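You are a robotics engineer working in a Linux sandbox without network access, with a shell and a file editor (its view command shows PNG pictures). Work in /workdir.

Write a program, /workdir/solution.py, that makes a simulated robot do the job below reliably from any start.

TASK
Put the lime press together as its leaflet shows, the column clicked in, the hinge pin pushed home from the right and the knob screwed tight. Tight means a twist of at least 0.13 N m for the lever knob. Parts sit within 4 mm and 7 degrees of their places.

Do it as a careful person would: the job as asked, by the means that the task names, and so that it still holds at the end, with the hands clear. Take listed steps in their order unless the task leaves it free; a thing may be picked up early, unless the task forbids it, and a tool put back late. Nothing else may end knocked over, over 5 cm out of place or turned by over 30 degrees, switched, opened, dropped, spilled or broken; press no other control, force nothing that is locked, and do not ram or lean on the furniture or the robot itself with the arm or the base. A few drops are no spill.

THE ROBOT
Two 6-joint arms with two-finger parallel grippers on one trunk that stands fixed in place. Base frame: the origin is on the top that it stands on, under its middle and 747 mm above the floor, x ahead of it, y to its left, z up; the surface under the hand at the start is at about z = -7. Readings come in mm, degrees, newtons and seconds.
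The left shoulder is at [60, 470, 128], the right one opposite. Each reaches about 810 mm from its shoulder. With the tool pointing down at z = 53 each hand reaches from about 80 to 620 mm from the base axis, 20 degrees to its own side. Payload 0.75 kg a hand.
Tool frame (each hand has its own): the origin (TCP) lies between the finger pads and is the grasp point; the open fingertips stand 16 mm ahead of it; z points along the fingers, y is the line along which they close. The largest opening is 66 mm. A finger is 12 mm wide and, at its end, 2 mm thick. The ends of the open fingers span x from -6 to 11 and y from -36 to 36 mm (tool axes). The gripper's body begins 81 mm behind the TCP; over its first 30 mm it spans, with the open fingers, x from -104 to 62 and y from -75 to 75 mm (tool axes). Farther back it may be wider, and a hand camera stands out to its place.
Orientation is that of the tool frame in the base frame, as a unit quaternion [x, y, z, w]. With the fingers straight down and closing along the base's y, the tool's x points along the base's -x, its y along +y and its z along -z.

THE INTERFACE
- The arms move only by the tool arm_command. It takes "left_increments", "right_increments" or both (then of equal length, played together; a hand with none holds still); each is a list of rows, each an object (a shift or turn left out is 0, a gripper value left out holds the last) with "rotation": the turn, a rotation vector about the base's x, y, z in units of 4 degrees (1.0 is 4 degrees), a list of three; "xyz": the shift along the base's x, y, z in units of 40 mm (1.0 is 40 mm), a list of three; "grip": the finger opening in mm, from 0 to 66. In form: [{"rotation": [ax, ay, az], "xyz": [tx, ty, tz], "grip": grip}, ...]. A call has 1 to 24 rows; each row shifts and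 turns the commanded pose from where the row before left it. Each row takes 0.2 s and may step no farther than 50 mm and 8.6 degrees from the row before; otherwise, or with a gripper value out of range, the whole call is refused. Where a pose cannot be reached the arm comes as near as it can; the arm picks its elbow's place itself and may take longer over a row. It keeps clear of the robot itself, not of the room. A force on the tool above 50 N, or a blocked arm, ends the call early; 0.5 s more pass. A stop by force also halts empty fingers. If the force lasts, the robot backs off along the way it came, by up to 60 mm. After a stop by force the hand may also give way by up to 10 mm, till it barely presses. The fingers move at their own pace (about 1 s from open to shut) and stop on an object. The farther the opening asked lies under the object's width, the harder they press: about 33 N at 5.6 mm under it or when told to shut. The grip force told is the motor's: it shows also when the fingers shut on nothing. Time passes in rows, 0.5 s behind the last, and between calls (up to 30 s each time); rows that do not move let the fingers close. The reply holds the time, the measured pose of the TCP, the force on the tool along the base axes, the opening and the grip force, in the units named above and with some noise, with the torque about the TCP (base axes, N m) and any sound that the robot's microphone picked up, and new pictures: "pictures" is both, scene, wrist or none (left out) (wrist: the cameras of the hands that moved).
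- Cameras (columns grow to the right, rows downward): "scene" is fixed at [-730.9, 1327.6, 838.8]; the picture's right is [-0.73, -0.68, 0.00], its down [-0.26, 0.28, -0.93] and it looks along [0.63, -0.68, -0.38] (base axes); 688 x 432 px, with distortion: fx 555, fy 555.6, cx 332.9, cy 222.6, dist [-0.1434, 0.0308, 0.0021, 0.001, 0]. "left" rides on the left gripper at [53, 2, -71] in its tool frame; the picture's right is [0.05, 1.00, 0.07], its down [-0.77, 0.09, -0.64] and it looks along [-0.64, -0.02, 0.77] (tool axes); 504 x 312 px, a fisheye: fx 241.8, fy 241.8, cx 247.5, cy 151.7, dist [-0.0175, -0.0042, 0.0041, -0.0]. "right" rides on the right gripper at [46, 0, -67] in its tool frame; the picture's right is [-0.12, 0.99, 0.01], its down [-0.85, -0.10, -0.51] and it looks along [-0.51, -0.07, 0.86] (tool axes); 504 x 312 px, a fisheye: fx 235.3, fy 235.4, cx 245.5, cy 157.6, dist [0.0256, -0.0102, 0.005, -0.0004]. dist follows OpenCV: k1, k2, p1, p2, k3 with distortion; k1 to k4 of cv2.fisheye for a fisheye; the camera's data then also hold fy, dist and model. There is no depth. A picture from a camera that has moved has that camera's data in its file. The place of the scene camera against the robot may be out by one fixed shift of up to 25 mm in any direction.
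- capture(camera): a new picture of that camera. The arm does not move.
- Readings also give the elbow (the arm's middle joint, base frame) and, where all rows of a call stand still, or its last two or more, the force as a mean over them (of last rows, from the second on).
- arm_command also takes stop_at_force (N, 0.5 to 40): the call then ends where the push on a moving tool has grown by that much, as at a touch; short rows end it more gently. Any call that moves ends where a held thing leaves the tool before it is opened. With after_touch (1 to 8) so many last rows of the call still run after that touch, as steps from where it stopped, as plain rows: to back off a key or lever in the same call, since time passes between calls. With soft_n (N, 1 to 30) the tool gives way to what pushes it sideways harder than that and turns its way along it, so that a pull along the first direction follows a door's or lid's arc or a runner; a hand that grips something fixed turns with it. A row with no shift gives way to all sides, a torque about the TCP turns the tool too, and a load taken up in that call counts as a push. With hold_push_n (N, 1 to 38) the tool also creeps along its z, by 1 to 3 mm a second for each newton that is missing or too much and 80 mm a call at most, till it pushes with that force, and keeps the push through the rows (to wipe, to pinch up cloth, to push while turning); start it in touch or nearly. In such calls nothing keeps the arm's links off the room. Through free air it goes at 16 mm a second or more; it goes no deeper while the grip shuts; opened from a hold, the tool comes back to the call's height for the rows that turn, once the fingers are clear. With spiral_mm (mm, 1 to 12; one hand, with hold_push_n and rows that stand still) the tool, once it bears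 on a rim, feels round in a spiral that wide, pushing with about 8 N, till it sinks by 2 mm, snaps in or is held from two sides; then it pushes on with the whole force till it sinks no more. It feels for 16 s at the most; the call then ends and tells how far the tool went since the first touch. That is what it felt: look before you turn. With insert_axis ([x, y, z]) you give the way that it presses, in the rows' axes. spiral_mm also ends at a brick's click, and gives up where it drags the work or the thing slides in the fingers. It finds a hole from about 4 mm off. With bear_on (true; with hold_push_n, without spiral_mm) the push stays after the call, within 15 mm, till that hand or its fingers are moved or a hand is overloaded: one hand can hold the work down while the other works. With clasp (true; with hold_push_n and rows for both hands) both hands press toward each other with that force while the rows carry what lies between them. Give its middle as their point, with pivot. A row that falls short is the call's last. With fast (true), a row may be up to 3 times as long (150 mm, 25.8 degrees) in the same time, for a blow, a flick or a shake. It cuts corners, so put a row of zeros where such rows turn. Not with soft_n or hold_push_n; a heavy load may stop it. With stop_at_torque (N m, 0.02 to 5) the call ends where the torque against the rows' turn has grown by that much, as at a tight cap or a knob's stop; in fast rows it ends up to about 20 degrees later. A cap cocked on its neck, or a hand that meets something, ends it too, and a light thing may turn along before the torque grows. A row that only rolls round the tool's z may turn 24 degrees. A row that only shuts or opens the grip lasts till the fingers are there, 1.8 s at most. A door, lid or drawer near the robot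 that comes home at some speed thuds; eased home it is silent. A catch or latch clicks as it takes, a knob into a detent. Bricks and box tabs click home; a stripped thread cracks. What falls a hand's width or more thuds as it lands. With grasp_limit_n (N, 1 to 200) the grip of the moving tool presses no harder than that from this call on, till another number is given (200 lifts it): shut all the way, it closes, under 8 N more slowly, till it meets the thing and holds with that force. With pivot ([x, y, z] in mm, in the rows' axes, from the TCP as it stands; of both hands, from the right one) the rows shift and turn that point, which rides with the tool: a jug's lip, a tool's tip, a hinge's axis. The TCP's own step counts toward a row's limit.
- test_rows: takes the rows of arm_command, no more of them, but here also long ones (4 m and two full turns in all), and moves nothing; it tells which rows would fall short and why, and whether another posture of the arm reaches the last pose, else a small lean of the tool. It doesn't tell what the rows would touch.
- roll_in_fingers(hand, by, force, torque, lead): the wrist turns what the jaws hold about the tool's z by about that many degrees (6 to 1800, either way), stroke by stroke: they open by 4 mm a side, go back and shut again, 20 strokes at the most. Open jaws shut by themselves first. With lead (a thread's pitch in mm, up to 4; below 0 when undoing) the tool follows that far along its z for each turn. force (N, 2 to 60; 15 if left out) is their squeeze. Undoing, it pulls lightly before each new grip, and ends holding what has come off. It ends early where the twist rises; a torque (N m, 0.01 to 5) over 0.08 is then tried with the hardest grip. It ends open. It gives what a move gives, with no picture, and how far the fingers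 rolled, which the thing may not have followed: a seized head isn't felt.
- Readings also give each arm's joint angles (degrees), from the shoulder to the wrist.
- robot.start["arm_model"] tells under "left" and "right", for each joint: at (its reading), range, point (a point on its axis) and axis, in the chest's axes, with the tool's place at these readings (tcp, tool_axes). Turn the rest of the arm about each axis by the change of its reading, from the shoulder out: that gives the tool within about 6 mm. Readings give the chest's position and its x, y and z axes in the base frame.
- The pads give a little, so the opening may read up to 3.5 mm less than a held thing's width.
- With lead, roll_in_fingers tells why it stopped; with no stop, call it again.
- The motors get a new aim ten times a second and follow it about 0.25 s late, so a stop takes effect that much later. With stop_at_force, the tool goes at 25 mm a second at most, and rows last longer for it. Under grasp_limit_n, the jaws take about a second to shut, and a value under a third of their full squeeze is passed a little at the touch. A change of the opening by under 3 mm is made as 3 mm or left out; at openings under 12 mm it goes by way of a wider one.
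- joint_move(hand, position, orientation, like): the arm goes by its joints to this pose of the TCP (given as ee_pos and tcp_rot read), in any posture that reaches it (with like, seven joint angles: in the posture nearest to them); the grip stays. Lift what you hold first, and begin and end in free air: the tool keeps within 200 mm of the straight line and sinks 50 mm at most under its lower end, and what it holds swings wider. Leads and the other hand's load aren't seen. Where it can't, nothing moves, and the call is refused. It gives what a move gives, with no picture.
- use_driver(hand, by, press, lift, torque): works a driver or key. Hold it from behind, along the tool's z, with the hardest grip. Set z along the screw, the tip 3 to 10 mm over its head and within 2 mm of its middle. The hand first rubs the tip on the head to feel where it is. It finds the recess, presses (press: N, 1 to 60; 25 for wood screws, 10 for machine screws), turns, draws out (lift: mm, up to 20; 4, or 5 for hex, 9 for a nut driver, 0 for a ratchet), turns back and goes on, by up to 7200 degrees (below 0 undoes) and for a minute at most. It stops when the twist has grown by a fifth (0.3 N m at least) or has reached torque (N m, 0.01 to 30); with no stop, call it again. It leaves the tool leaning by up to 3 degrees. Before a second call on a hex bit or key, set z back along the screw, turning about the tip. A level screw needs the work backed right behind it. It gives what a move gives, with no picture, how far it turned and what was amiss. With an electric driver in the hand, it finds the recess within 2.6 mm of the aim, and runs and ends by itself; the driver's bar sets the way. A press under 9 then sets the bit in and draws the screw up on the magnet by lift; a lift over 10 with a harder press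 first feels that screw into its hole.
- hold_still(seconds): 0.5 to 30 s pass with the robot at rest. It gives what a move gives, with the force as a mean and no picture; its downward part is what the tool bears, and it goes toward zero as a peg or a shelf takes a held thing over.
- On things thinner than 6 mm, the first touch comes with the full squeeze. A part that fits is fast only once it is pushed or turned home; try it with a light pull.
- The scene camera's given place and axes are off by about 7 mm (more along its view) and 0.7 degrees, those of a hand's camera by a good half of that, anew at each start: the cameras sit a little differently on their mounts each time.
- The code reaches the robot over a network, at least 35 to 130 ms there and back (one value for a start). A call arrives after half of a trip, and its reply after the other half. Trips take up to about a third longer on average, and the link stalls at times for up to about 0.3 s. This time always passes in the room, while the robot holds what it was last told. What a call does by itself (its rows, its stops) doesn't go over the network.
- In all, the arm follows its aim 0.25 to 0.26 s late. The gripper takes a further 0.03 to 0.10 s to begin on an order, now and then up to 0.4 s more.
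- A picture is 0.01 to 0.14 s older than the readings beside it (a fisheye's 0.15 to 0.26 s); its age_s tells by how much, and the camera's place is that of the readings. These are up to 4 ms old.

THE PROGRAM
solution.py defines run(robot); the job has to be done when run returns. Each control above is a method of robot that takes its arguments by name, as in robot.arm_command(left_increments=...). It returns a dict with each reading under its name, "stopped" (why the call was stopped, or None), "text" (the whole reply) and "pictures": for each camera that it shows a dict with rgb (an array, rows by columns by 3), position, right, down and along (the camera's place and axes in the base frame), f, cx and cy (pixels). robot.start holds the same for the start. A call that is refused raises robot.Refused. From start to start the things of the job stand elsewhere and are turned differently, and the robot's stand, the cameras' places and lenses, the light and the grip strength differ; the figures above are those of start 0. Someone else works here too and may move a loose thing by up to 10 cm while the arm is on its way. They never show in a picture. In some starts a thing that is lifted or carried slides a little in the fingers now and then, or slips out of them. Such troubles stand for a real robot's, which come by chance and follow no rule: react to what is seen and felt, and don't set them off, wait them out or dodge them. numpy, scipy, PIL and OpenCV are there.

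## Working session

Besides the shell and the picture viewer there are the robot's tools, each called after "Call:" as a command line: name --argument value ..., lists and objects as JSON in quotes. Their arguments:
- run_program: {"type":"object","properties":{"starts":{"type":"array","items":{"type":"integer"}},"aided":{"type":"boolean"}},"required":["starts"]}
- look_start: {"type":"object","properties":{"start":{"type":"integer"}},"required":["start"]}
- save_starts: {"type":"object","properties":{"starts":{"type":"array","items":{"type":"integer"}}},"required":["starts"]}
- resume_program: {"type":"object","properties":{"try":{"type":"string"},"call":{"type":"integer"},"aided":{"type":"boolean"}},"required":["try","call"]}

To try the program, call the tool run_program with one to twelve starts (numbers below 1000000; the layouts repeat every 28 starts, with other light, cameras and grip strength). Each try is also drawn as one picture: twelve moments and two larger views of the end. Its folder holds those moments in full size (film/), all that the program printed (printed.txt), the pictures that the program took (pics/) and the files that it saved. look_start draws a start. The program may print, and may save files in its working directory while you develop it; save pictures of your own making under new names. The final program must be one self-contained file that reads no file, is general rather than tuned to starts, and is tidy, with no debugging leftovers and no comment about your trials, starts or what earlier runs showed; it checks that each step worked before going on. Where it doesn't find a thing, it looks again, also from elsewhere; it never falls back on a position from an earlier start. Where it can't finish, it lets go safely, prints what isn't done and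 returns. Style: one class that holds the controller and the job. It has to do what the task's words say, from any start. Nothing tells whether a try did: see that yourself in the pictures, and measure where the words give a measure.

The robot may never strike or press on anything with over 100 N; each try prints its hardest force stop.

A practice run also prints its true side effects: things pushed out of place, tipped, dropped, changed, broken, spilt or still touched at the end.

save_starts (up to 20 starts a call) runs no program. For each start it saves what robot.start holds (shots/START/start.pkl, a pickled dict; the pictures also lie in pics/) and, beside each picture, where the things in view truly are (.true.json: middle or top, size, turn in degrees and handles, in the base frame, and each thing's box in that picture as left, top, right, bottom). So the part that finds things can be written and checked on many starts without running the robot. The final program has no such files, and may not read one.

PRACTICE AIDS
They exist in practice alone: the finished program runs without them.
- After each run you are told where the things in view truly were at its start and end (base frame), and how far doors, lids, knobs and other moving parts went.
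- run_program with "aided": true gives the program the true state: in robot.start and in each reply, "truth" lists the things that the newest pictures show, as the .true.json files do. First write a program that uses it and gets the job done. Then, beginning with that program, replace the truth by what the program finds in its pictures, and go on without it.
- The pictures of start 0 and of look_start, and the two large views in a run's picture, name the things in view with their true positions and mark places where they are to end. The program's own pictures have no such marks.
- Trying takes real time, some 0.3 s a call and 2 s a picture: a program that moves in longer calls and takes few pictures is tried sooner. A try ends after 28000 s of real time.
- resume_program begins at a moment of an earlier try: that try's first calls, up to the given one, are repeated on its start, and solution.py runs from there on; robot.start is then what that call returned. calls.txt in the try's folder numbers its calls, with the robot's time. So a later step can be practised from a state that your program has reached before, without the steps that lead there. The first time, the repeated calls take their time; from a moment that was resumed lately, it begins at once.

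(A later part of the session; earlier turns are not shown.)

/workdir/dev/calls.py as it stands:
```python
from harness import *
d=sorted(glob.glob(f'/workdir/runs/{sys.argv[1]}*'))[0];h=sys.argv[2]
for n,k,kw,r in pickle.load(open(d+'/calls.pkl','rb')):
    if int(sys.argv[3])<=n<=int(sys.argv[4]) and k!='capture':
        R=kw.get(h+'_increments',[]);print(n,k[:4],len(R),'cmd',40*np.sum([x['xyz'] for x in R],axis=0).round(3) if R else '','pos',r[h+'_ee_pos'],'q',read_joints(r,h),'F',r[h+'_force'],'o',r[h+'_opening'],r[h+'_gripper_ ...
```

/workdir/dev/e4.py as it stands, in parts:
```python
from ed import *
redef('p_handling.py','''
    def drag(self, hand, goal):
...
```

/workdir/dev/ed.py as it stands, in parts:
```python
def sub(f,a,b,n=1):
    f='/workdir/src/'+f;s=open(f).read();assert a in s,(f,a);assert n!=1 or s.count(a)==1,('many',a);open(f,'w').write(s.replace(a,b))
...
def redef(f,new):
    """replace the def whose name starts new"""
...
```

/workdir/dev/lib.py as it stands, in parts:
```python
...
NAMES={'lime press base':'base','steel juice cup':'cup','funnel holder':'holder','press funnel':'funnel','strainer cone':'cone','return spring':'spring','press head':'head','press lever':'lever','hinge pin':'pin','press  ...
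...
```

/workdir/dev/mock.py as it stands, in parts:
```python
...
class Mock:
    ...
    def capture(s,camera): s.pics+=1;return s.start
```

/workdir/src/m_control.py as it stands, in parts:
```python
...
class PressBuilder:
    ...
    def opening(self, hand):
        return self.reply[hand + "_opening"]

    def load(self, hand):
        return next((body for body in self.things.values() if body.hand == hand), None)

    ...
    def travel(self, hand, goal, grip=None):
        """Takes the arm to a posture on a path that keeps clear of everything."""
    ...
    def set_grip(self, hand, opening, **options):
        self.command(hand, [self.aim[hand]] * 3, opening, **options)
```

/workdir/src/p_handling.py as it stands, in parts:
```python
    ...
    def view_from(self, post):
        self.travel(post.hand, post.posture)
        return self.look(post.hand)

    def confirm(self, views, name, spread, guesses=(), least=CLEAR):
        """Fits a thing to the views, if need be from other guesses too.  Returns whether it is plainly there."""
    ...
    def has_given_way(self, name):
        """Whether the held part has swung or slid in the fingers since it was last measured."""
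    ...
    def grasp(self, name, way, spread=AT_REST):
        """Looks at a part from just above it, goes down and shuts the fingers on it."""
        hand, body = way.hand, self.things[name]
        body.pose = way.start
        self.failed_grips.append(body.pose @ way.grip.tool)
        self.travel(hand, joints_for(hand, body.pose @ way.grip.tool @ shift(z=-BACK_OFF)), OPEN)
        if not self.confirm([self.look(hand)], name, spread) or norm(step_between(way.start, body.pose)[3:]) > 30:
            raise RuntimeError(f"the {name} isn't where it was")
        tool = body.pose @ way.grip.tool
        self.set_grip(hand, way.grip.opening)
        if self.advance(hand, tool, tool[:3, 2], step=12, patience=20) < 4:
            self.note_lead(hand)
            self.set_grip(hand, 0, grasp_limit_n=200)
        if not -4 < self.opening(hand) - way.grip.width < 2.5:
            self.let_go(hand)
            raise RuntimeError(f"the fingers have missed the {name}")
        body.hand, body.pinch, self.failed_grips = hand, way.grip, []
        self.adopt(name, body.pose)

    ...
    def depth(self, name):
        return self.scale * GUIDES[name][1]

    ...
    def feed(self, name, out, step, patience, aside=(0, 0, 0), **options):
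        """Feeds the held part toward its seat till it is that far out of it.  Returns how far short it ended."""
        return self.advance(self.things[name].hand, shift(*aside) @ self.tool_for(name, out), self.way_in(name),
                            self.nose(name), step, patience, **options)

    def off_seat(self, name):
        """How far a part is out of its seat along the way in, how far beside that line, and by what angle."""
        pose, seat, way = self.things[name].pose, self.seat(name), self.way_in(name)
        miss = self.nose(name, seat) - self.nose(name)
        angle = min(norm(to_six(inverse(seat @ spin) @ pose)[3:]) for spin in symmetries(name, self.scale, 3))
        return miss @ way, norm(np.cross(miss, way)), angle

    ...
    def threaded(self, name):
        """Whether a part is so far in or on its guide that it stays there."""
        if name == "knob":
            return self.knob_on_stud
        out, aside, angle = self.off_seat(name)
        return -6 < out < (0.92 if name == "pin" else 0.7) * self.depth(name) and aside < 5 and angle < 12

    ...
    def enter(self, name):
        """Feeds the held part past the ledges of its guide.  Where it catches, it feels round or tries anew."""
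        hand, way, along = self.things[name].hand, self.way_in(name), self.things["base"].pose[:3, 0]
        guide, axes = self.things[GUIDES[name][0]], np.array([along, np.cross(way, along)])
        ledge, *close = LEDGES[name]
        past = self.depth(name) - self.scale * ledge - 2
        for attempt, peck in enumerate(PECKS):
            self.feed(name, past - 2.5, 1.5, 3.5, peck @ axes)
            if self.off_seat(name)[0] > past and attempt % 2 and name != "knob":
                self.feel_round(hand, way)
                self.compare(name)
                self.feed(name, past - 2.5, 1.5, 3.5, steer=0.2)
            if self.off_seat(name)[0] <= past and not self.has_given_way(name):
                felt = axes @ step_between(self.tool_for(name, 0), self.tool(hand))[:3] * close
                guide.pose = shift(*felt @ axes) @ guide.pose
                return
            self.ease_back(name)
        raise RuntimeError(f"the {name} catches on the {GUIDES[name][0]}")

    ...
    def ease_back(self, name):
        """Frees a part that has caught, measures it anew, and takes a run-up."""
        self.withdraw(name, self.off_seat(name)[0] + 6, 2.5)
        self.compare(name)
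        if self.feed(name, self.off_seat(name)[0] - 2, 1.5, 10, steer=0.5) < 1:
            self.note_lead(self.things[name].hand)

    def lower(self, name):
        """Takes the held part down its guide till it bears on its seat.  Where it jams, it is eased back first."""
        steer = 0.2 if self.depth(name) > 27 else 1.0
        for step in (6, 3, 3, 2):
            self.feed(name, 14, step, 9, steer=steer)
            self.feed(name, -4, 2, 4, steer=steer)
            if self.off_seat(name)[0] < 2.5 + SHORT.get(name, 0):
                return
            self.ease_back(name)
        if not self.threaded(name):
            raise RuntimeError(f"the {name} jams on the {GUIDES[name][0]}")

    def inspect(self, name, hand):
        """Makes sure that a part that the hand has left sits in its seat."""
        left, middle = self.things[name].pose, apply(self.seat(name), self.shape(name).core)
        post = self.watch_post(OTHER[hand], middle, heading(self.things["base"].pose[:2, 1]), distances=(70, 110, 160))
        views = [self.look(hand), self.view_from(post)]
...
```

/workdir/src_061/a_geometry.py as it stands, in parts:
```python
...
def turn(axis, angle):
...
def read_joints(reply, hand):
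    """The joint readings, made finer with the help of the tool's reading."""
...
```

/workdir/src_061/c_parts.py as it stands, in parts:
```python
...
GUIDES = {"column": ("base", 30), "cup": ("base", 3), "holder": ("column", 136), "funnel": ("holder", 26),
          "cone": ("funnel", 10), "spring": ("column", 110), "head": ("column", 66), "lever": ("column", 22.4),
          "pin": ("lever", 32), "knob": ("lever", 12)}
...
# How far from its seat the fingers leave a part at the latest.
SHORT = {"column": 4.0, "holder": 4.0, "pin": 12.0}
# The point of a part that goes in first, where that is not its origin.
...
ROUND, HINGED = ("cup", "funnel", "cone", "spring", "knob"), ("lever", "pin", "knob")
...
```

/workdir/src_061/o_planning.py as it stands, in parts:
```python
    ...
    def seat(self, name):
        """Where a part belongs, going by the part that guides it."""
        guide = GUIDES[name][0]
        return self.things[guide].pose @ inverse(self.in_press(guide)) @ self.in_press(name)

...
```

```bash
cd /workdir/dev && H=60 ./lg 045_start31 470 575 | grep -v " m " | cut -c1-110 | tail -16; python - <<'E'
from harness import *
for d,a,b in(('045_start31',460,565),('068_start123',455,645)):
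  last=None
  for n,k,kw,r in pickle.load(open(f'/workdir/runs/{d}/calls.pkl','rb')):
    if a<n<b and r.get('truth'):
        x=[(t['name'][-4:],[int(v) for v in t['centre']],t['tilt'],int(t['yaw'])) for t in r['truth'] if t['name'][-4:] in('cone','nnel','lder','base')]
        if x!=last and len(x)==4: print(n,*x);last=x
E
```

```text
491 m1 spring s0.73/73 [1.5 .7 -1.3 -.2 -1.6 -.2]
495 m1 spring s0.60/72 [-.6 -.5 1.1 .1 1.4 -.1]
500 m1 press s0.66/130 [.2 -.4 -.1 0 0 -.4]
504 adv -1.8 n3 [-.5 .8 1.8] r0.3 F [1 8 2]
512 m1 spring s0.62/141 [.3 .2 -.3 0 -1 0]
530 adv -.4 n18 [.1 .8 .4] r0.2 F [1 9 2]
544 adv -.7 n14 [1.2 -.1 .7] r0.2 F [-1 1 3]
552 adv 4.9 n8 [.9 -.4 -4.9] r0.3 F [-3 1 6]
560 m1 press s0.64/317 [0 .1 -1.7 0 -.1 -.2]
560 m1 spring s0.65/98 [-.2 -.6 1.7 .1 -1 0]
560 ## fitted spring 560
560 # grasp head right c0.6 [0 0 29 -178 0 23]
564 m1 head s0.70/149 [.7 .3 .3 .1 -1.1 .3]
570 adv -.9 n5 [1.1 -.1 1.3] r0.4 F [-1 0 2]
571 grip 30.0 31.1
574 m1 head s0.71/174 [0 .2 0 -.2 .3 0]
474 ('base', [208, -52, 37], 0, -100) ('lder', [212, -53, 93], 1, -100) ('nnel', [184, -48, 82], 1, 116) ('cone', [184, -48, 109], 1, 162)
558 ('base', [208, -52, 37], 0, -100) ('lder', [212, -53, 93], 1, -100) ('nnel', [183, -49, 82], 1, 113) ('cone', [185, -47, 109], 9, 158)
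460 ('base', [327, -47, 41], 0, 32) ('lder', [325, -43, 96], 1, 32) ('nnel', [339, -68, 86], 1, 34) ('cone', [340, -69, 112], 1, -94)
521 ('base', [327, -47, 41], 0, 32) ('lder', [325, -43, 96], 1, 32) ('nnel', [339, -67, 85], 1, 34) ('cone', [340, -69, 112], 1, -94)
530 ('base', [327, -47, 41], 0, 32) ('lder', [325, -43, 96], 2, 32) ('nnel', [339, -68, 85], 2, 34) ('cone', [340, -69, 112], 2, -94)
547 ('base', [327, -49, 41], 0, 33) ('lder', [325, -46, 96], 2, 33) ('nnel', [339, -70, 85], 2, 35) ('cone', [340, -71, 112], 2, -93)
553 ('base', [327, -50, 41], 0, 33) ('lder', [325, -46, 96], 2, 33) ('nnel', [339, -70, 85], 2, 35) ('cone', [340, -71, 112], 2, -93)
567 ('base', [327, -52, 41], 0, 33) ('lder', [325, -48, 96], 1, 33) ('nnel', [340, -72, 85], 1, 36) ('cone', [340, -73, 112], 1, -93)
580 ('base', [327, -52, 41], 0, 33) ('lder', [325, -48, 96], 2, 33) ('nnel', [340, -72, 85], 2, 36) ('cone', [340, -73, 112], 2, -93)
639 ('base', [327, -52, 41], 0, 33) ('lder', [324, -48, 96], 1, 33) ('nnel', [339, -73, 85], 1, 20) ('cone', [331, -72, 106], 111, -7)
```

```bash
cd /workdir && cat > solution.py <<'E'
import sys; sys.path.insert(0,'/workdir/dev')
from harness import *
def run(robot):
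    L=pickle.load(open('/workdir/runs/068_start123/calls.pkl','rb'))
    n0=min((abs(r['time']-robot.start['time']),n) for n,k,kw,r in L if 'time' in r)[1]
    def tell(n):
        T=robot.capture(camera='left')['truth'];print(n,*[(t['name'][-4:],*[int(v) for v in t['centre']],t['tilt'],int(t['yaw'])) for t in T if t['name'][-4:] in('cone','nnel','lder','ring')])
    tell(n0)
    for n,k,kw,r in L:
        if n0<n<639 and k!='capture': getattr(robot,k)(**kw);tell(n)
E
```

```text
(no output)
```

Call:
resume_program --try "068_start123" --call 632 --aided true

```text
start 123: the program ran to its end; ended at 797 s after 13 calls; force stops 0; side effects: none; picture: runs/069_start123/film.png
truly, at the start (base frame, mm): lime press base middle [390.0, -45.0, 41.0], turned -79.0 degrees; steel juice cup middle [293.0, -190.0, 23.0], turned -162.0 degrees; funnel holder middle [457.0, -256.0, 11.0], turned 59.0 degrees; press funnel middle [196.0, 153.0, 17.0], turned 29.0 degrees; strainer cone middle [145.0, -266.0, 15.0], turned -95.0 degrees; return spring middle [306.0, -319.0, 20.0], turned 159.0 degrees; press head middle [376.0, -429.0, 14.0], turned 59.0 degrees; press lever middle [523.0, -79.0, 22.0], turned 1.0 degrees; hinge pin middle [439.0, 142.0, 17.0], turned 28.0 degrees; press column middle [487.0, 185.0, 91.0], turned 90.0 degrees; lever knob middle [220.0, -84.0, 12.0], turned 132.0 degrees; press parts rack middle [417.0, 145.0, 18.0], turned -90.0 degrees; lime press leaflet middle [654.0, -353.0, 139.0], turned -90.0 degrees
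truly, at the end (base frame, mm): lime press base middle [327.0, -52.0, 41.0], turned 33.0 degrees; steel juice cup middle [341.0, -72.0, 34.0], turned -160.0 degrees; funnel holder middle [325.0, -48.0, 96.0], turned 33.0 degrees; press funnel middle [341.0, -71.0, 85.0], turned 40.0 degrees; strainer cone middle [341.0, -74.0, 111.0], turned -88.0 degrees; return spring middle [300.0, -10.0, 132.0], turned -14.0 degrees; press head middle [376.0, -429.0, 14.0], turned 59.0 degrees; press lever middle [523.0, -79.0, 22.0], turned 1.0 degrees; hinge pin middle [440.0, 142.0, 17.0], turned 29.0 degrees; press column middle [299.0, -10.0, 137.0], turned 33.0 degrees; lever knob middle [220.0, -84.0, 12.0], turned 132.0 degrees; press parts rack middle [417.0, 146.0, 18.0], turned -89.0 degrees; green clay cup middle [307.0, 441.0, 25.0], turned -119.0 degrees; blue clay cup middle [441.0, 467.0, 25.0], turned -77.0 degrees
632 ('lder', 325, -48, 97, 0, 33) ('nnel', 339, -72, 87, 0, 36) ('cone', 340, -73, 114, 0, -93) ('ring', 301, -9, 132, 0, -12)
633 ('lder', 325, -48, 97, 0, 33) ('nnel', 339, -72, 87, 0, 36) ('cone', 340, -73, 114, 0, -93) ('ring', 301, -9, 132, 0, -12)
634 ('lder', 325, -48, 97, 0, 33) ('nnel', 339, -72, 87, 0, 36) ('cone', 340, -73, 114, 0, -93) ('ring', 301, -9, 132, 0, -12)
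635 ('lder', 325, -48, 96, 1, 33) ('nnel', 341, -71, 85, 1, 40) ('cone', 341, -74, 111, 8, -88) ('ring', 300, -10, 132, 1, -14)
636 ('lder', 325, -48, 96, 1, 33) ('nnel', 341, -71, 85, 1, 40) ('cone', 341, -74, 111, 8, -88) ('ring', 300, -10, 132, 1, -14)
637 ('lder', 325, -48, 96, 1, 33) ('nnel', 341, -71, 85, 1, 40) ('cone', 341, -74, 111, 8, -88) ('ring', 300, -10, 132, 1, -14)
638 ('lder', 325, -48, 96, 1, 33) ('nnel', 341, -71, 85, 1, 40) ('cone', 341, -74, 111, 8, -88) ('ring', 300, -10, 132, 1, -14)
```

```bash
cd /workdir/dev && python - <<'E'
from ed import *
redef('p_handling.py','''
    def lower(self, name):
        """Takes the held part down its guide till it bears on its seat.  Where it jams, it is eased back first.

        The spring slides the last bit by itself: pressed on the holder, it would rock the cone off its ledge.
        """
        steer = 0.2 if self.depth(name) > 27 else 1.0
        for step in (6, 3, 3, 2):
            self.feed(name, 14, step, 9, steer=steer)
            self.feed(name, SHORT[name] if name == "spring" else -4, 2, 4, steer=steer)
            if self.off_seat(name)[0] < 2.5 + SHORT.get(name, 0):
                return
            self.ease_back(name)
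        if not self.threaded(name):
            raise RuntimeError(f"the {name} jams on the {GUIDES[name][0]}")
''')
sub('c_parts.py','"holder": 4.0, "pin": 12.0}','"holder": 4.0, "spring": 5.0, "pin": 12.0}')
sub('p_handling.py','<= past and not self.has_given_way(name):','<= past and (name in ROUND or not self.has_given_way(name)):')
E
./lg 068_start129 560 640 | grep -v " m " | cut -c1-120 | tail -14; echo;  H=60 ./lg 068_start128 1050 1250 | cut -c1-120 | tail -32; echo; ./lg 068_start114 50 160 | cut -c1-120 | tail -8
```

```text
611 m2 press s0.56/665 [0 -.2 .1 -.1 .1 .4]
611 m2 spring s0.61/115 [-1.2 -4.5 1.2 .4 -.6 -2.3]
612 # grasp spring right c0.7 [-5 0 42 0 140 0]
615 m1 spring s0.62/53 [.9 2.6 -1.4 -.6 0 -.1]
621 adv .4 n5 [-.5 .3 -.3] r0.3 F [-3 -4 0]
622 grip 31.1 32.7
624 m1 spring s0.68/71 [-.9 .2 -.2 0 -1 -.3]
624 adv -12.4 n0 [-2.2 -.9 12.6] r12.4 F [-3 -4 0]
627 adv 4.4 n3 [-1.3 -2.3 -4.3] r0.5 F [-1 -2 6]
636 m2 press s0.56/529 [-.8 -1 .5 0 0 -.1]
636 m1 spring s0.64/107 [2.1 .5 0 2.1 -1.1 .1]
636 ## fitted spring 636
637 # grasp head right c2.3 [48 0 37 -177 0 31]
640 m1 head s0.71/183 [.8 -.3 1.4 .1 -.8 -.4]

1054 m1 knob s0.75/52 [-.5 0 .6 0 .6 0]
1054 m knob s0.76/52 [-.1 0 .1 0 .6 0] lever s0.62/293 [1.5 -2.1 .4 0 0 0]
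1054 m knob s0.73/54 [.2 0 -.2 0 .3 0] lever s0.62/292 [0 .1 .1 -.3 .2 .1]
1065 adv 1.6 n11 [.9 .7 -1.6] r0.2 F [-1 0 6]
1067 m1 knob s0.74/52 [-.3 0 .3 0 0 0]
1069 adv 8.1 n2 [.2 0 -8.1] r0.3 F [0 0 15]
1071 grip 29.9 11.5
1072 STOPPED stopped in row 4 (right hand): the held thing left the tool; the commanded pose is now the measured one
1072 HEARD thud, thud, thud
1072 !! Trying again, as the knob has slipped out of the fingers.
1082 m2 press s0.56/742 [-.9 -2.4 .5 0 -.1 -.3]
1089 m2 lever s0.73/267 [-.3 4.9 -1.8 -.1 -1.2 1.3]
1089 m5NO knob s0.23/91 [4.5 3.6 8 -1.5 2.2 0]
1121 m3NO knob s0.47/5 [2.7 1.7 1.6 -.1 .1 .1]
1127 m3 knob s0.50/7 [4.6 1 .5 -.1 -.2 .3]
1127 !! Trying again, as no hand can turn the knob over.
1138 m2 press s0.57/739 [-.2 .4 .1 0 -.1 0]
1165 m3NO knob s0.40/41 [-.4 -3.8 1 0 0 -.1]
1171 m3NO knob s0.32/52 [-.1 -3.3 2.9 0 .3 -2.2]
1231 m1 knob s0.80/88 [-1 .3 1.3 .2 .1 -.1]
1231 # grasp knob left c0.0 [0 0 26 0 180 0]
1234 m1 knob s0.81/48 [0 .1 .6 -.1 .3 .3]
1240 adv -.2 n5 [.9 .3 .2] r0.2 F [1 0 2]
1241 grip 29.2 32.5
1244 m1 knob s0.80/51 [.7 0 -.6 .1 .3 .1]
1247 m1 knob s0.81/50 [.1 .1 -.1 0 2.4 0]

121 STOPPED stopped in row 1 (right hand): the arm was blocked; the commanded pose is now the measured one
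121 !! Trying again, as the base doesn't slide.
135 m1 press s0.70/424 [-1.2 -.9 .2 -.1 .2 1.4]
site [340.86 -14.62] -85.57 [] 16 16.4
136 # grasp base right c0.0 [2 0 67 0 180 0]
139 m1 base s0.72/317 [0 1.3 -.1 -.2 .5 -.3]
145 adv -.5 n5 [-.4 .6 .5] r0.2 F [-3 -4 1]
146 grip 36.6 33.3
```

```bash
cd /workdir/dev && python calls.py 068_start128 right 1062 1072 | cut -c1-170; cat > t50.py <<'E'
from harness import *
import re
# knob against its stud at the last look before the first turn, and the first turn
for d in sorted(glob.glob('/workdir/runs/06[678]_*')):
    L=pickle.load(open(d+'/calls.pkl','rb'))
    for i,(n,k,kw,r) in enumerate(L):
        if kw.get('grasp_limit_n')==10:
            h=[h for h in HANDS if h+'_increments' in kw][0]
            T=next({NAMES.get(t['name'],t['name']):t for t in x[3]['truth']} for x in L[i::-1] if x[1]=='capture')
            if 'lever' in T and 'knob' in T:
                s=T['knob']['size'][0]/31.2;R=turn('z',T['lever']['yaw']-90)[:3,:3];o=(np.subtract(T['knob']['centre'],T['lever']['centre'])@R)
                print(d[-3:],o.round(1),'tilt',T['knob']['tilt'],T['lever']['tilt'],'F',r[h+'_force'][2],L[i+1][3][h+'_force'][2],'open',L[i-1][3].get(h+'_opening'),r[h+'_opening'],L[i+1][3][h+'_opening'],'roll',read_joints(r,h)[5].round())
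            break
E
python t50.py | awk 'NR%2==1 || /^128/'
```

```text
1062 arm_ 1 cmd [ 0.44 -0.08 -1.08] pos [44.8, -39.8, 238.3] q [ 93.47  11.8   72.88  -3.11  91.9  -19.79] F [-0.6, 7.1, 4.1] o 29.4 32.8 
1063 arm_ 1 cmd [ 0.24  1.32 -6.92] pos [44.8, -39.7, 238.1] q [ 93.5   11.81  72.89  -3.19  91.86 -20.2 ] F [0.1, 2.7, 4.3] o 29.4 32.8 
1064 arm_ 1 cmd [-0.04  0.32 -3.68] pos [44.6, -39.6, 237.4] q [ 93.53  11.64  73.28  -3.2   91.39 -20.28] F [-0.7, 3.8, 10.0] o 29.4 33.1 
1065 arm_ 1 cmd [ 0.48 -1.24 -3.56] pos [44.4, -40.7, 237.2] q [ 93.49  11.7   73.21  -3.02  91.8  -20.2 ] F [-0.7, -0.4, 5.6] o 29.4 33.1 
1066 hold 0 cmd  pos [44.4, -41.0, 237.2] q [ 93.47  11.68  73.24  -2.96  91.83 -20.21] F [0.7, -0.1, 6.3] o 29.4 32.7 
1068 arm_ 1 cmd [ 1.04  1.8  -1.4 ] pos [44.6, -41.0, 237.0] q [ 93.4   11.72  73.21  -2.9   91.91 -20.21] F [-0.3, -3.3, 7.1] o 29.4 32.9 
1069 arm_ 1 cmd [ 0.92  0.64 -1.44] pos [45.2, -40.4, 236.8] q [ 93.41  11.68  73.31  -3.1   91.61 -20.21] F [-0.1, 0.5, 15.1] o 29.4 33.1 
1070 arm_ 0 cmd  pos [45.2, -39.2, 236.8] q [ 93.43  11.71  73.3   -3.17  91.31 -20.1 ] F [-0.2, 2.8, 11.9] o 29.4 33.4 
1071 arm_ 3 cmd [0. 0. 0.] pos [46.2, -39.7, 235.7] q [ 93.38  11.71  73.5   -3.32  91.29 -19.9 ] F [0.2, 1.6, 10.4] o 29.9 11.5 
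1072 arm_ 17 cmd [0. 0. 0.] pos [47.5, -39.0, 229.0] q [93.19 12.35 73.87 -3.3  91.1  17.82] F [-0.4, 0.8, 1.2] o 12.2 0.0 stopped in row 4 (right hand): the held thing l
100 [70.2 -2.  32. ] tilt 3 2 F 12.2 11.4 open 28.8 29.1 29.1 roll -23.0
102 [77.6 -0.8 35. ] tilt 1 1 F 13.8 8.0 open 32.5 32.9 31.4 roll -9.0
104 [72.8  0.1 33. ] tilt 1 1 F 6.6 6.6 open 30.0 30.4 30.4 roll 6.0
106 [76.5 -0.1 35. ] tilt 1 1 F 3.8 2.1 open 31.2 31.5 31.5 roll -1.0
t96 [70.4 -1.9 30. ] tilt 2 2 F 9.7 8.2 open 29.2 29.6 29.2 roll 2.0
t98 [77.2 -0.6 34. ] tilt 5 1 F 8.6 2.7 open 31.6 32.2 31.8 roll 4.0
108 [73.9  1.2 33. ] tilt 3 3 F 10.2 5.7 open 30.5 30.7 30.0 roll -7.0
110 [76.2 -0.1 34. ] tilt 1 1 F 11.9 10.6 open 31.5 32.1 32.1 roll 7.0
113 [72.1  0.6 31. ] tilt 1 1 F 7.5 4.0 open 29.6 30.0 30.0 roll 11.0
115 [74.9  1.2 34. ] tilt 2 2 F 7.4 4.6 open 30.8 31.0 31.2 roll 8.0
117 [71.1 -0.3 31. ] tilt 2 2 F 16.6 15.5 open 28.8 29.1 29.1 roll 4.0
119 [76.  -0.7 34. ] tilt 2 2 F 8.1 8.7 open 30.8 31.3 31.3 roll -4.0
114 [76.2 -0.6 34. ] tilt 1 1 F 7.0 7.0 open 31.2 31.5 31.5 roll -8.0
121 [76.9 -1.  33. ] tilt 2 2 F 5.2 0.5 open 32.1 32.7 32.7 roll 6.0
123 [74.3  0.6 33. ] tilt 2 2 F 5.7 2.1 open 30.6 31.0 31.0 roll -4.0
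125 [71.7  1.4 34. ] tilt 2 2 F 15.2 13.0 open 30.0 30.3 30.3 roll 3.0
127 [71.1 -1.4 31. ] tilt 8 2 F 10.8 4.3 open 28.4 29.2 29.2 roll -3.0
128 [66.7  1.3 35. ] tilt 3 2 F 10.4 1.2 open 29.4 29.9 12.2 roll -20.0
129 [77.1  0.3 34. ] tilt 1 1 F 6.0 0.2 open 31.9 32.2 32.4 roll 4.0
```

```bash
cd /workdir/dev && python show.py 068_start128 1054bb 2>&1 | tail -3; cat show.py | head -20
```

```text
"""show.py RUN call[b..][n][:zoomhalf] ... : overlays of saved measurements (n = no marks); zoom centres on the nose, with c on the middle"""
from harness import *
d=sorted(glob.glob(f'/workdir/runs/{sys.argv[1]}*'))[0];ims=[];zoom=any(':' in a for a in sys.argv[2:])
for a in sys.argv[2:]:
    a,_,z=a.partition(':');n=int(a.rstrip('nbc'));c,V,sp,_,poses=shot(f'{d}/v/m{n:04d}'+'b'*a.count('b')+'.pkl');B=[body_of(press_shape(tuple(c.done),c.scale) if k=='press' else c.shape(k),p) for k,p in zip(sp,poses)];k0=list(sp)[0]
    for v,p in zip(V,poses[len(sp):]): v.pose=p
    for v in V:
        im=overlay(v,B,*((apply(B[0].pose,B[0].shape.middle if 'c' in a else c.scale*np.array(NOSES.get(k0,(0,0,0)))),float(z),330) if z else (None,None,504)),blockers=[b for k,b in c.things.items() if k not in sp and not('press' in sp and k in c.done)]+c.hands(),draw='n' not in a);cv2.putText(im,f'{n} {v.hand}',(4,14),0,.5,(255,255,255));ims.append(im)
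cv2.imwrite('/tmp/a.png',mont(ims,min(len(ims),(3 if len(ims) in(5,6) else 4) if zoom else 2 if len(ims) in(2,4) else 3)))
```

View /tmp/a.png

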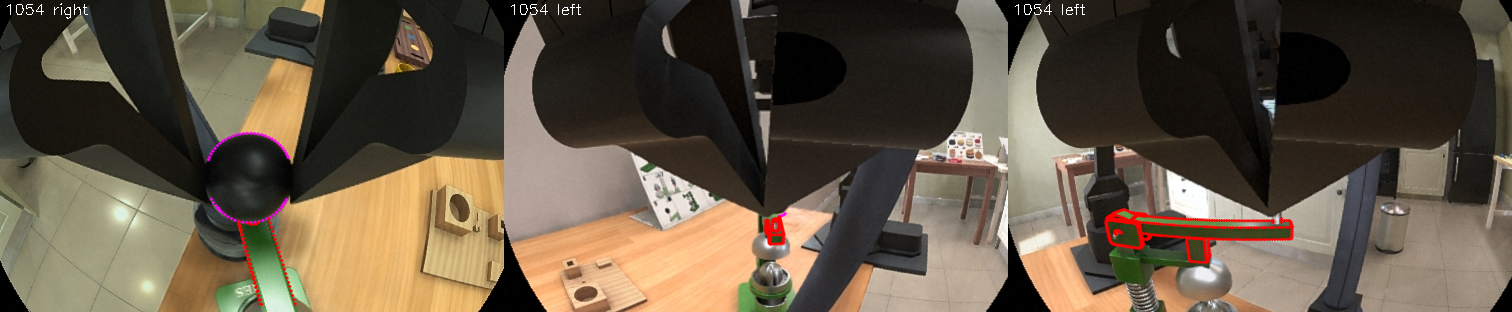

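```bash
cd /workdir/dev && python - <<'E'
from ed import *
sub('p_handling.py','''        self.travel(post.hand, post.posture)
''','''        self.travel(post.hand, post.posture)
        if self.opening(post.hand) < OPEN - 5:
            self.set_grip(post.hand, OPEN)
''')
E
grep -n "support" ../src/d_fit.py; cd .. && cp dev/whole.py solution.py
```

```text
17:    return Record(shape=shape, pose=pose, spread=spread, about=about, hand=hand, support=0.0, seen=0.0)
128:        body.support = sum(edges.weight @ pull_of(edges, 0.6)[3] for edges in own) / (body.seen + 3)
```

Call:
run_program --starts '[130,131,132,133,134,135,136,137,138,139]' --aided true

```text
start 130: the program ran to its end; ended at 1296 s after 1063 calls; force stops 0; side effects: none; picture: runs/070_start130/film.png
truly, at the start (base frame, mm): lime press base middle [370.0, -89.0, 45.0], turned -72.0 degrees; steel juice cup middle [153.0, -100.0, 26.0], turned -177.0 degrees; funnel holder middle [435.0, -239.0, 13.0], turned -121.0 degrees; press funnel middle [532.0, 18.0, 19.0], turned -51.0 degrees; strainer cone middle [238.0, -269.0, 18.0], turned 128.0 degrees; return spring middle [348.0, -369.0, 23.0], turned -7.0 degrees; press head middle [467.0, -398.0, 16.0], turned -25.0 degrees; press lever middle [311.0, 291.0, 25.0], turned -65.0 degrees; hinge pin middle [279.0, 58.0, 19.0], turned 160.0 degrees; press column middle [422.0, 158.0, 97.0], turned -80.0 degrees; lever knob middle [219.0, -17.0, 15.0], turned -29.0 degrees; press parts rack middle [352.0, 111.0, 20.0], turned -86.0 degrees; green clay cup middle [281.0, 347.0, 27.0], turned -41.0 degrees; lime press leaflet middle [655.0, -331.0, 141.0], turned -85.0 degrees
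truly, at the end (base frame, mm): lime press base middle [334.0, -79.0, 45.0], turned 5.0 degrees; steel juice cup middle [337.0, -105.0, 37.0], turned 174.0 degrees; funnel holder middle [334.0, -75.0, 103.0], turned 5.0 degrees; press funnel middle [336.0, -105.0, 92.0], turned 27.0 degrees; strainer cone middle [335.0, -105.0, 120.0], turned 161.0 degrees; return spring middle [330.0, -27.0, 140.0], turned 157.0 degrees; press head middle [334.0, -72.0, 179.0], turned 5.0 degrees; press lever middle [335.0, -103.0, 221.0], turned 5.0 degrees; hinge pin middle [332.0, -27.0, 222.0], turned 4.0 degrees; press column middle [329.0, -27.0, 145.0], turned -175.0 degrees; lever knob middle [342.0, -181.0, 247.0], turned -46.0 degrees; green clay cup middle [281.0, 347.0, 27.0], turned -41.0 degrees; press parts rack middle [352.0, 112.0, 20.0], turned -85.0 degrees

start 131: the program ran to its end; ended at 2011 s after 1402 calls; force stops 0; side effects: none; picture: runs/070_start131/film.png
truly, at the start (base frame, mm): lime press base middle [409.0, -95.0, 43.0], turned -100.0 degrees; steel juice cup middle [149.0, -292.0, 24.0], turned -12.0 degrees; funnel holder middle [444.0, -261.0, 11.0], turned -96.0 degrees; press funnel middle [381.0, 237.0, 17.0], turned 155.0 degrees; strainer cone middle [432.0, -499.0, 16.0], turned -89.0 degrees; return spring middle [291.0, -216.0, 21.0], turned 17.0 degrees; press head middle [415.0, -388.0, 14.0], turned -173.0 degrees; press lever middle [137.0, -124.0, 23.0], turned 12.0 degrees; hinge pin middle [325.0, 172.0, 17.0], turned -113.0 degrees; press column middle [416.0, 161.0, 97.0], turned 70.0 degrees; lever knob middle [213.0, -42.0, 13.0], turned -113.0 degrees; blue clay cup middle [391.0,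 510.0, 23.0], turned -35.0 degrees; green clay cup middle [384.0, 390.0, 23.0], turned -31.0 degrees; yellow clay cup middle [284.0, 486.0, 23.0], turned -66.0 degrees; lime press leaflet middle [640.0, -335.0, 138.0], turned -90.0 degrees; deck rest middle [403.0, 698.0, 3.0], turned -89.0 degrees
truly, at the end (base frame, mm): lime press base middle [318.0, -73.0, 43.0], turned -11.0 degrees; steel juice cup middle [312.0, -98.0, 36.0], turned -1.0 degrees; funnel holder middle [319.0, -68.0, 103.0], turned -11.0 degrees; press funnel middle [313.0, -99.0, 91.0], turned 60.0 degrees; strainer cone middle [312.0, -98.0, 120.0], turned -69.0 degrees; return spring middle [328.0, -21.0, 141.0], turned -55.0 degrees; press head middle [320.0, -65.0, 181.0], turned -11.0 degrees; press lever middle [312.0, -97.0, 224.0], turned -12.0 degrees; hinge pin middle [331.0, -21.0, 225.0], turned -12.0 degrees; press column middle [328.0, -20.0, 146.0], turned -11.0 degrees; lever knob middle [295.0, -176.0, 251.0], turned 138.0 degrees; yellow clay cup middle [284.0, 486.0, 23.0], turned -66.0 degrees; green clay cup middle [384.0, 390.0, 23.0], turned -31.0 degrees; blue clay cup middle [391.0, 510.0, 23.0], turned -35.0 degrees; press parts rack middle [330.0, 148.0, 18.0], turned -110.0 degrees

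start 132: the program ran to its end; ended at 2342 s after 1567 calls; force stops 0; side effects: press rack tipped; picture: runs/070_start132/film.png
truly, at the start (base frame, mm): lime press base middle [415.0, -71.0, 42.0], turned -95.0 degrees; steel juice cup middle [149.0, 55.0, 24.0], turned -110.0 degrees; funnel holder middle [387.0, -261.0, 13.0], turned -94.0 degrees; press funnel middle [322.0, 202.0, 19.0], turned -85.0 degrees; strainer cone middle [126.0, -105.0, 17.0], turned 54.0 degrees; return spring middle [306.0, -377.0, 21.0], turned -64.0 degrees; press head middle [466.0, -398.0, 16.0], turned -177.0 degrees; press lever middle [539.0, 57.0, 24.0], turned -95.0 degrees; hinge pin middle [356.0, 123.0, 19.0], turned 85.0 degrees; press column middle [417.0, 120.0, 91.0], turned 85.0 degrees; lever knob middle [260.0, -132.0, 14.0], turned -128.0 degrees; press parts rack middle [345.0, 87.0, 20.0], turned -95.0 degrees; green clay cup middle [346.0, 354.0, 25.0], turned -124.0 degrees; lime press leaflet middle [628.0, -373.0, 128.0], turned -91.0 degrees; yellow clay cup middle [234.0, 402.0, 25.0], turned -36.0 degrees
truly, at the end (base frame, mm): lime press base middle [276.0, -52.0, 42.0], turned -94.0 degrees; steel juice cup middle [252.0, -50.0, 35.0], turned -131.0 degrees; funnel holder middle [281.0, -52.0, 97.0], turned -94.0 degrees; press funnel middle [251.0, -51.0, 87.0], turned -69.0 degrees; strainer cone middle [250.0, -50.0, 113.0], turned 17.0 degrees; return spring middle [325.0, -56.0, 132.0], turned -49.0 degrees; press head middle [284.0, -52.0, 169.0], turned -94.0 degrees; press lever middle [254.0, -50.0, 208.0], turned -94.0 degrees; press column middle [325.0, -55.0, 137.0], turned 86.0 degrees; lever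 knob middle [271.0, -179.0, 14.0], turned -126.0 degrees; yellow clay cup middle [234.0, 402.0, 25.0], turned -36.0 degrees; blue clay cup middle [323.0, 478.0, 25.0], turned -147.0 degrees; green clay cup middle [346.0, 354.0, 25.0], turned -124.0 degrees; lime press leaflet middle [628.0, -373.0, 128.0], turned -91.0 degrees

start 133: the program ran to its end; ended at 1364 s after 1135 calls; force stops 0; side effects: none; picture: runs/070_start133/film.png
truly, at the start (base frame, mm): lime press base middle [433.0, -16.0, 39.0], turned 179.0 degrees; steel juice cup middle [413.0, -384.0, 22.0], turned -111.0 degrees; funnel holder middle [421.0, -170.0, 10.0], turned -67.0 degrees; press funnel middle [213.0, -70.0, 16.0], turned 35.0 degrees; strainer cone middle [263.0, -157.0, 15.0], turned -64.0 degrees; return spring middle [204.0, -227.0, 19.0], turned -13.0 degrees; press head middle [373.0, -294.0, 13.0], turned 92.0 degrees; press lever middle [555.0, 118.0, 21.0], turned 179.0 degrees; hinge pin middle [357.0, 287.0, 6.0], turned -126.0 degrees; press column middle [358.0, 195.0, 86.0], turned 94.0 degrees; lever knob middle [306.0, 26.0, 12.0], turned -178.0 degrees; press parts rack middle [295.0, 152.0, 17.0], turned -86.0 degrees; lime press leaflet middle [605.0, -311.0, 124.0], turned -90.0 degrees; green clay cup middle [339.0, 489.0, 23.0], turned -145.0 degrees
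truly, at the end (base frame, mm): lime press base middle [374.0, -84.0, 39.0], turned 4.0 degrees; steel juice cup middle [376.0, -108.0, 32.0], turned -63.0 degrees; funnel holder middle [374.0, -80.0, 92.0], turned 3.0 degrees; press funnel middle [375.0, -109.0, 82.0], turned 15.0 degrees; strainer cone middle [376.0, -110.0, 107.0], turned -55.0 degrees; return spring middle [371.0, -37.0, 126.0], turned -11.0 degrees; press head middle [374.0, -77.0, 161.0], turned 3.0 degrees; press lever middle [375.0, -106.0, 199.0], turned 2.0 degrees; hinge pin middle [374.0, -37.0, 200.0], turned 2.0 degrees; press column middle [371.0, -37.0, 130.0], turned 3.0 degrees; lever knob middle [378.0, -176.0, 223.0], turned -48.0 degrees; press parts rack middle [295.0, 152.0, 17.0], turned -86.0 degrees; lime press leaflet middle [605.0, -311.0, 124.0], turned -90.0 degrees

start 134: the program ran to its end; ended at 1383 s after 1129 calls; force stops 0; side effects: none; picture: runs/070_start134/film.png
truly, at the start (base frame, mm): lime press base middle [394.0, -56.0, 38.0], turned -77.0 degrees; steel juice cup middle [295.0, -164.0, 19.0], turned -8.0 degrees; funnel holder middle [457.0, -214.0, 7.0], turned -114.0 degrees; press funnel middle [351.0, 218.0, 24.0], turned -85.0 degrees; strainer cone middle [232.0, -396.0, 12.0], turned -178.0 degrees; return spring middle [163.0, -201.0, 16.0], turned 19.0 degrees; press head middle [330.0, -358.0, 10.0], turned -171.0 degrees; press lever middle [569.0, 5.0, 19.0], turned 28.0 degrees; hinge pin middle [406.0, 302.0, 3.0], turned -166.0 degrees; press column middle [414.0, 221.0, 89.0], turned 101.0 degrees; lever knob middle [255.0, -20.0, 9.0], turned -18.0 degrees; blue clay cup middle [349.0, 600.0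, 22.0], turned -117.0 degrees; deck rest middle [381.0, 752.0, 0.0], turned -86.0 degrees; green clay cup middle [357.0, 448.0, 22.0], turned -53.0 degrees; yellow clay cup middle [228.0, 515.0, 22.0], turned -45.0 degrees; tasting carrier leaflet middle [616.0, 767.0, 120.0], turned -86.0 degrees
truly, at the end (base frame, mm): lime press base middle [240.0, -28.0, 38.0], turned 31.0 degrees; steel juice cup middle [253.0, -49.0, 31.0], turned -9.0 degrees; funnel holder middle [238.0, -24.0, 95.0], turned 31.0 degrees; press funnel middle [253.0, -51.0, 85.0], turned -125.0 degrees; strainer cone middle [253.0, -51.0, 112.0], turned -89.0 degrees; return spring middle [213.0, 16.0, 131.0], turned -19.0 degrees; press head middle [236.0, -22.0, 169.0], turned 31.0 degrees; press lever middle [252.0, -47.0, 209.0], turned 31.0 degrees; hinge pin middle [217.0, 17.0, 210.0], turned 32.0 degrees; press column middle [214.0, 16.0, 136.0], turned 31.0 degrees; lever knob middle [292.0, -112.0, 235.0], turned 81.0 degrees; green clay cup middle [357.0, 448.0, 22.0], turned -53.0 degrees; yellow clay cup middle [228.0, 515.0, 22.0], turned -45.0 degrees; blue clay cup middle [349.0, 600.0, 22.0], turned -117.0 degrees; press parts rack middle [351.0, 168.0, 14.0], turned -79.0 degrees

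start 135: the program ran to its end; ended at 1433 s after 1140 calls; force stops 0; side effects: none; picture: runs/070_start135/film.png
truly, at the start (base frame, mm): lime press base middle [392.0, -21.0, 41.0], turned -89.0 degrees; steel juice cup middle [533.0, 53.0, 24.0], turned -52.0 degrees; funnel holder middle [416.0, -189.0, 12.0], turned 42.0 degrees; press funnel middle [389.0, 268.0, 18.0], turned 139.0 degrees; strainer cone middle [158.0, -31.0, 17.0], turned 25.0 degrees; return spring middle [277.0, -183.0, 21.0], turned -107.0 degrees; press head middle [409.0, -319.0, 15.0], turned -91.0 degrees; press lever middle [325.0, 120.0, 33.0], turned 125.0 degrees; hinge pin middle [354.0, 340.0, 8.0], turned -147.0 degrees; press column middle [431.0, 198.0, 90.0], turned -89.0 degrees; lever knob middle [196.0, -95.0, 14.0], turned -90.0 degrees; press parts rack middle [360.0, 163.0, 19.0], turned -93.0 degrees; lime press leaflet middle [650.0, -271.0, 139.0], turned -91.0 degrees; green clay cup middle [309.0, 440.0, 24.0], turned -32.0 degrees
truly, at the end (base frame, mm): lime press base middle [333.0, -45.0, 41.0], turned -29.0 degrees; steel juice cup middle [321.0, -66.0, 35.0], turned -30.0 degrees; funnel holder middle [336.0, -41.0, 96.0], turned -28.0 degrees; press funnel middle [322.0, -65.0, 86.0], turned 89.0 degrees; strainer cone middle [322.0, -65.0, 113.0], turned -36.0 degrees; return spring middle [357.0, -2.0, 131.0], turned -135.0 degrees; press head middle [337.0, -39.0, 167.0], turned -28.0 degrees; press lever middle [320.0, -62.0, 206.0], turned -31.0 degrees; hinge pin middle [359.0, -3.0, 207.0], turned -29.0 degrees; press column middle [356.0, -2.0, 136.0], turned 152.0 degrees; lever knob middle [282.0,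 -124.0, 231.0], turned 74.0 degrees; green clay cup middle [309.0, 440.0, 24.0], turned -32.0 degrees; yellow clay cup middle [215.0, 498.0, 24.0], turned -63.0 degrees; blue clay cup middle [436.0, 557.0, 24.0], turned -141.0 degrees; press parts rack middle [360.0, 163.0, 19.0], turned -93.0 degrees

start 136: the program ran to its end; ended at 1555 s after 1214 calls; force stops 0; side effects: none; picture: runs/070_start136/film.png
truly, at the start (base frame, mm): lime press base middle [348.0, -49.0, 42.0], turned 96.0 degrees; steel juice cup middle [271.0, -420.0, 25.0], turned 28.0 degrees; funnel holder middle [161.0, -101.0, 13.0], turned 2.0 degrees; press funnel middle [469.0, 269.0, 19.0], turned -94.0 degrees; strainer cone middle [278.0, -271.0, 17.0], turned 148.0 degrees; return spring middle [327.0, -172.0, 22.0], turned 45.0 degrees; press head middle [468.0, -234.0, 16.0], turned -55.0 degrees; press lever middle [516.0, 130.0, 24.0], turned -96.0 degrees; hinge pin middle [168.0, 258.0, 9.0], turned 55.0 degrees; press column middle [389.0, 193.0, 92.0], turned 93.0 degrees; lever knob middle [152.0, 73.0, 14.0], turned 43.0 degrees; press parts rack middle [322.0, 150.0, 20.0], turned -87.0 degrees; lime press leaflet middle [665.0, -265.0, 143.0], turned -88.0 degrees
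truly, at the end (base frame, mm): lime press base middle [315.0, -63.0, 42.0], turned -108.0 degrees; steel juice cup middle [291.0, -55.0, 36.0], turned -1.0 degrees; funnel holder middle [319.0, -64.0, 98.0], turned -108.0 degrees; press funnel middle [291.0, -56.0, 88.0], turned -124.0 degrees; strainer cone middle [290.0, -56.0, 114.0], turned 100.0 degrees; return spring middle [362.0, -78.0, 133.0], turned -51.0 degrees; press head middle [322.0, -65.0, 171.0], turned -108.0 degrees; press lever middle [292.0, -57.0, 210.0], turned -107.0 degrees; hinge pin middle [361.0, -81.0, 211.0], turned -107.0 degrees; press column middle [362.0, -78.0, 138.0], turned 72.0 degrees; lever knob middle [222.0, -35.0, 235.0], turned 76.0 degrees; green clay cup middle [272.0, 466.0, 25.0], turned -99.0 degrees; blue clay cup middle [381.0, 521.0, 25.0], turned -60.0 degrees; yellow clay cup middle [269.0, 563.0, 25.0], turned -43.0 degrees; press parts rack middle [322.0, 151.0, 20.0], turned -86.0 degrees

start 137: the program ran to its end; ended at 1301 s after 1029 calls; force stops 0; side effects: none; picture: runs/070_start137/film.png
truly, at the start (base frame, mm): lime press base middle [311.0, -87.0, 43.0], turned -96.0 degrees; steel juice cup middle [491.0, -57.0, 24.0], turned -1.0 degrees; funnel holder middle [381.0, -320.0, 11.0], turned -77.0 degrees; press funnel middle [517.0, 57.0, 18.0], turned 176.0 degrees; strainer cone middle [223.0, -244.0, 16.0], turned -92.0 degrees; return spring middle [282.0, -446.0, 21.0], turned 70.0 degrees; press head middle [192.0, -361.0, 15.0], turned -168.0 degrees; press lever middle [150.0, 104.0, 24.0], turned -168.0 degrees; hinge pin middle [330.0, 76.0, 18.0], turned 126.0 degrees; press column middle [464.0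, 137.0, 96.0], turned 88.0 degrees; lever knob middle [147.0, -120.0, 13.0], turned 88.0 degrees; blue clay cup middle [392.0, 446.0, 26.0], turned -134.0 degrees; green clay cup middle [355.0, 370.0, 26.0], turned -94.0 degrees; yellow clay cup middle [262.0, 496.0, 26.0], turned -81.0 degrees; lime press leaflet middle [603.0, -359.0, 135.0], turned -87.0 degrees; tasting carrier leaflet middle [620.0, 682.0, 135.0], turned -90.0 degrees
truly, at the end (base frame, mm): lime press base middle [311.0, -88.0, 43.0], turned -96.0 degrees; steel juice cup middle [285.0, -85.0, 36.0], turned -58.0 degrees; funnel holder middle [316.0, -88.0, 103.0], turned -96.0 degrees; press funnel middle [285.0, -86.0, 92.0], turned 149.0 degrees; strainer cone middle [285.0, -87.0, 120.0], turned -99.0 degrees; return spring middle [365.0, -94.0, 140.0], turned 145.0 degrees; press head middle [318.0, -89.0, 179.0], turned -96.0 degrees; press lever middle [286.0, -87.0, 222.0], turned -95.0 degrees; hinge pin middle [363.0, -97.0, 223.0], turned -95.0 degrees; press column middle [363.0, -94.0, 145.0], turned 84.0 degrees; lever knob middle [208.0, -80.0, 249.0], turned -93.0 degrees; green clay cup middle [355.0, 370.0, 26.0], turned -94.0 degrees; yellow clay cup middle [262.0, 496.0, 26.0], turned -81.0 degrees; blue clay cup middle [392.0, 446.0, 26.0], turned -134.0 degrees; lime press leaflet middle [603.0, -359.0, 135.0], turned -87.0 degrees

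start 138: the program ran to its end; ended at 1845 s after 1373 calls; force stops 0; side effects: none; picture: runs/070_start138/film.png
truly, at the start (base frame, mm): lime press base middle [430.0, -197.0, 36.0], turned -58.0 degrees; steel juice cup middle [263.0, -315.0, 18.0], turned -11.0 degrees; funnel holder middle [626.0, -44.0, 6.0], turned -37.0 degrees; press funnel middle [442.0, 184.0, 12.0], turned -65.0 degrees; strainer cone middle [200.0, -524.0, 11.0], turned 155.0 degrees; return spring middle [276.0, -482.0, 15.0], turned -148.0 degrees; press head middle [453.0, -400.0, 9.0], turned 36.0 degrees; press lever middle [331.0, -45.0, 17.0], turned 111.0 degrees; hinge pin middle [301.0, 111.0, 12.0], turned -90.0 degrees; press column middle [333.0, 98.0, 88.0], turned 92.0 degrees; lever knob middle [224.0, -137.0, 7.0], turned -61.0 degrees; press parts rack middle [263.0, 55.0, 13.0], turned -88.0 degrees; green clay cup middle [358.0, 313.0, 18.0], turned -45.0 degrees; yellow clay cup middle [279.0, 371.0, 18.0], turned -25.0 degrees
truly, at the end (base frame, mm): lime press base middle [157.0, -145.0, 36.0], turned -142.0 degrees; steel juice cup middle [142.0, -125.0, 29.0], turned -18.0 degrees; funnel holder middle [160.0, -149.0, 94.0], turned -142.0 degrees; press funnel middle [141.0, -126.0, 83.0], turned -132.0 degrees; strainer cone middle [141.0, -126.0, 111.0], turned -92.0 degrees; return spring middle [188.0, -186.0, 130.0], turned 73.0 degrees; press head middle [162.0, -151.0, 168.0], turned -142.0 degrees; press lever middle [143.0, -126.0, 209.0], turned -143.0 degrees; hinge pin middle [186.0, -187.0, 210.0], turned -142.0 degrees; press column middle [189.0, -185.0, 135.0], turned -142.0 degrees; lever knob middle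 [97.0, -66.0, 235.0], turned -93.0 degrees; yellow clay cup middle [279.0, 371.0, 18.0], turned -25.0 degrees; blue clay cup middle [337.0, 480.0, 18.0], turned -128.0 degrees; green clay cup middle [358.0, 313.0, 18.0], turned -45.0 degrees

start 139: the program ran to its end; ended at 2274 s after 1573 calls; force stops 0; side effects: none; picture: runs/070_start139/film.png
truly, at the start (base frame, mm): lime press base middle [394.0, 10.0, 44.0], turned -158.0 degrees; steel juice cup middle [103.0, -45.0, 25.0], turned -52.0 degrees; funnel holder middle [436.0, -165.0, 13.0], turned -77.0 degrees; press funnel middle [526.0, 78.0, 19.0], turned -34.0 degrees; strainer cone middle [218.0, -24.0, 17.0], turned 49.0 degrees; return spring middle [533.0, -278.0, 22.0], turned 171.0 degrees; press head middle [280.0, -280.0, 16.0], turned 35.0 degrees; press lever middle [418.0, 220.0, 35.0], turned -104.0 degrees; hinge pin middle [299.0, 330.0, 8.0], turned -100.0 degrees; press column middle [414.0, 262.0, 95.0], turned 87.0 degrees; lever knob middle [132.0, 48.0, 14.0], turned 45.0 degrees; press parts rack middle [340.0, 225.0, 20.0], turned -93.0 degrees; lime press leaflet middle [669.0, -213.0, 130.0], turned -85.0 degrees; green clay cup middle [293.0, 451.0, 25.0], turned -41.0 degrees
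truly, at the end (base frame, mm): lime press base middle [242.0, -2.0, 44.0], turned 2.0 degrees; steel juice cup middle [243.0, -27.0, 36.0], turned -98.0 degrees; funnel holder middle [241.0, 3.0, 101.0], turned 2.0 degrees; press funnel middle [243.0, -29.0, 91.0], turned 32.0 degrees; strainer cone middle [243.0, -28.0, 119.0], turned 6.0 degrees; return spring middle [241.0, 50.0, 138.0], turned -95.0 degrees; press head middle [242.0, 6.0, 176.0], turned 2.0 degrees; press lever middle [242.0, -24.0, 217.0], turned 1.0 degrees; hinge pin middle [243.0, 50.0, 218.0], turned 1.0 degrees; press column middle [240.0, 50.0, 143.0], turned 2.0 degrees; lever knob middle [244.0, -101.0, 243.0], turned 74.0 degrees; green clay cup middle [293.0, 451.0, 25.0], turned -41.0 degrees; press parts rack middle [345.0, 222.0, 20.0], turned -94.0 degrees; blue clay cup middle [338.0, 621.0, 25.0], turned -83.0 degrees
```

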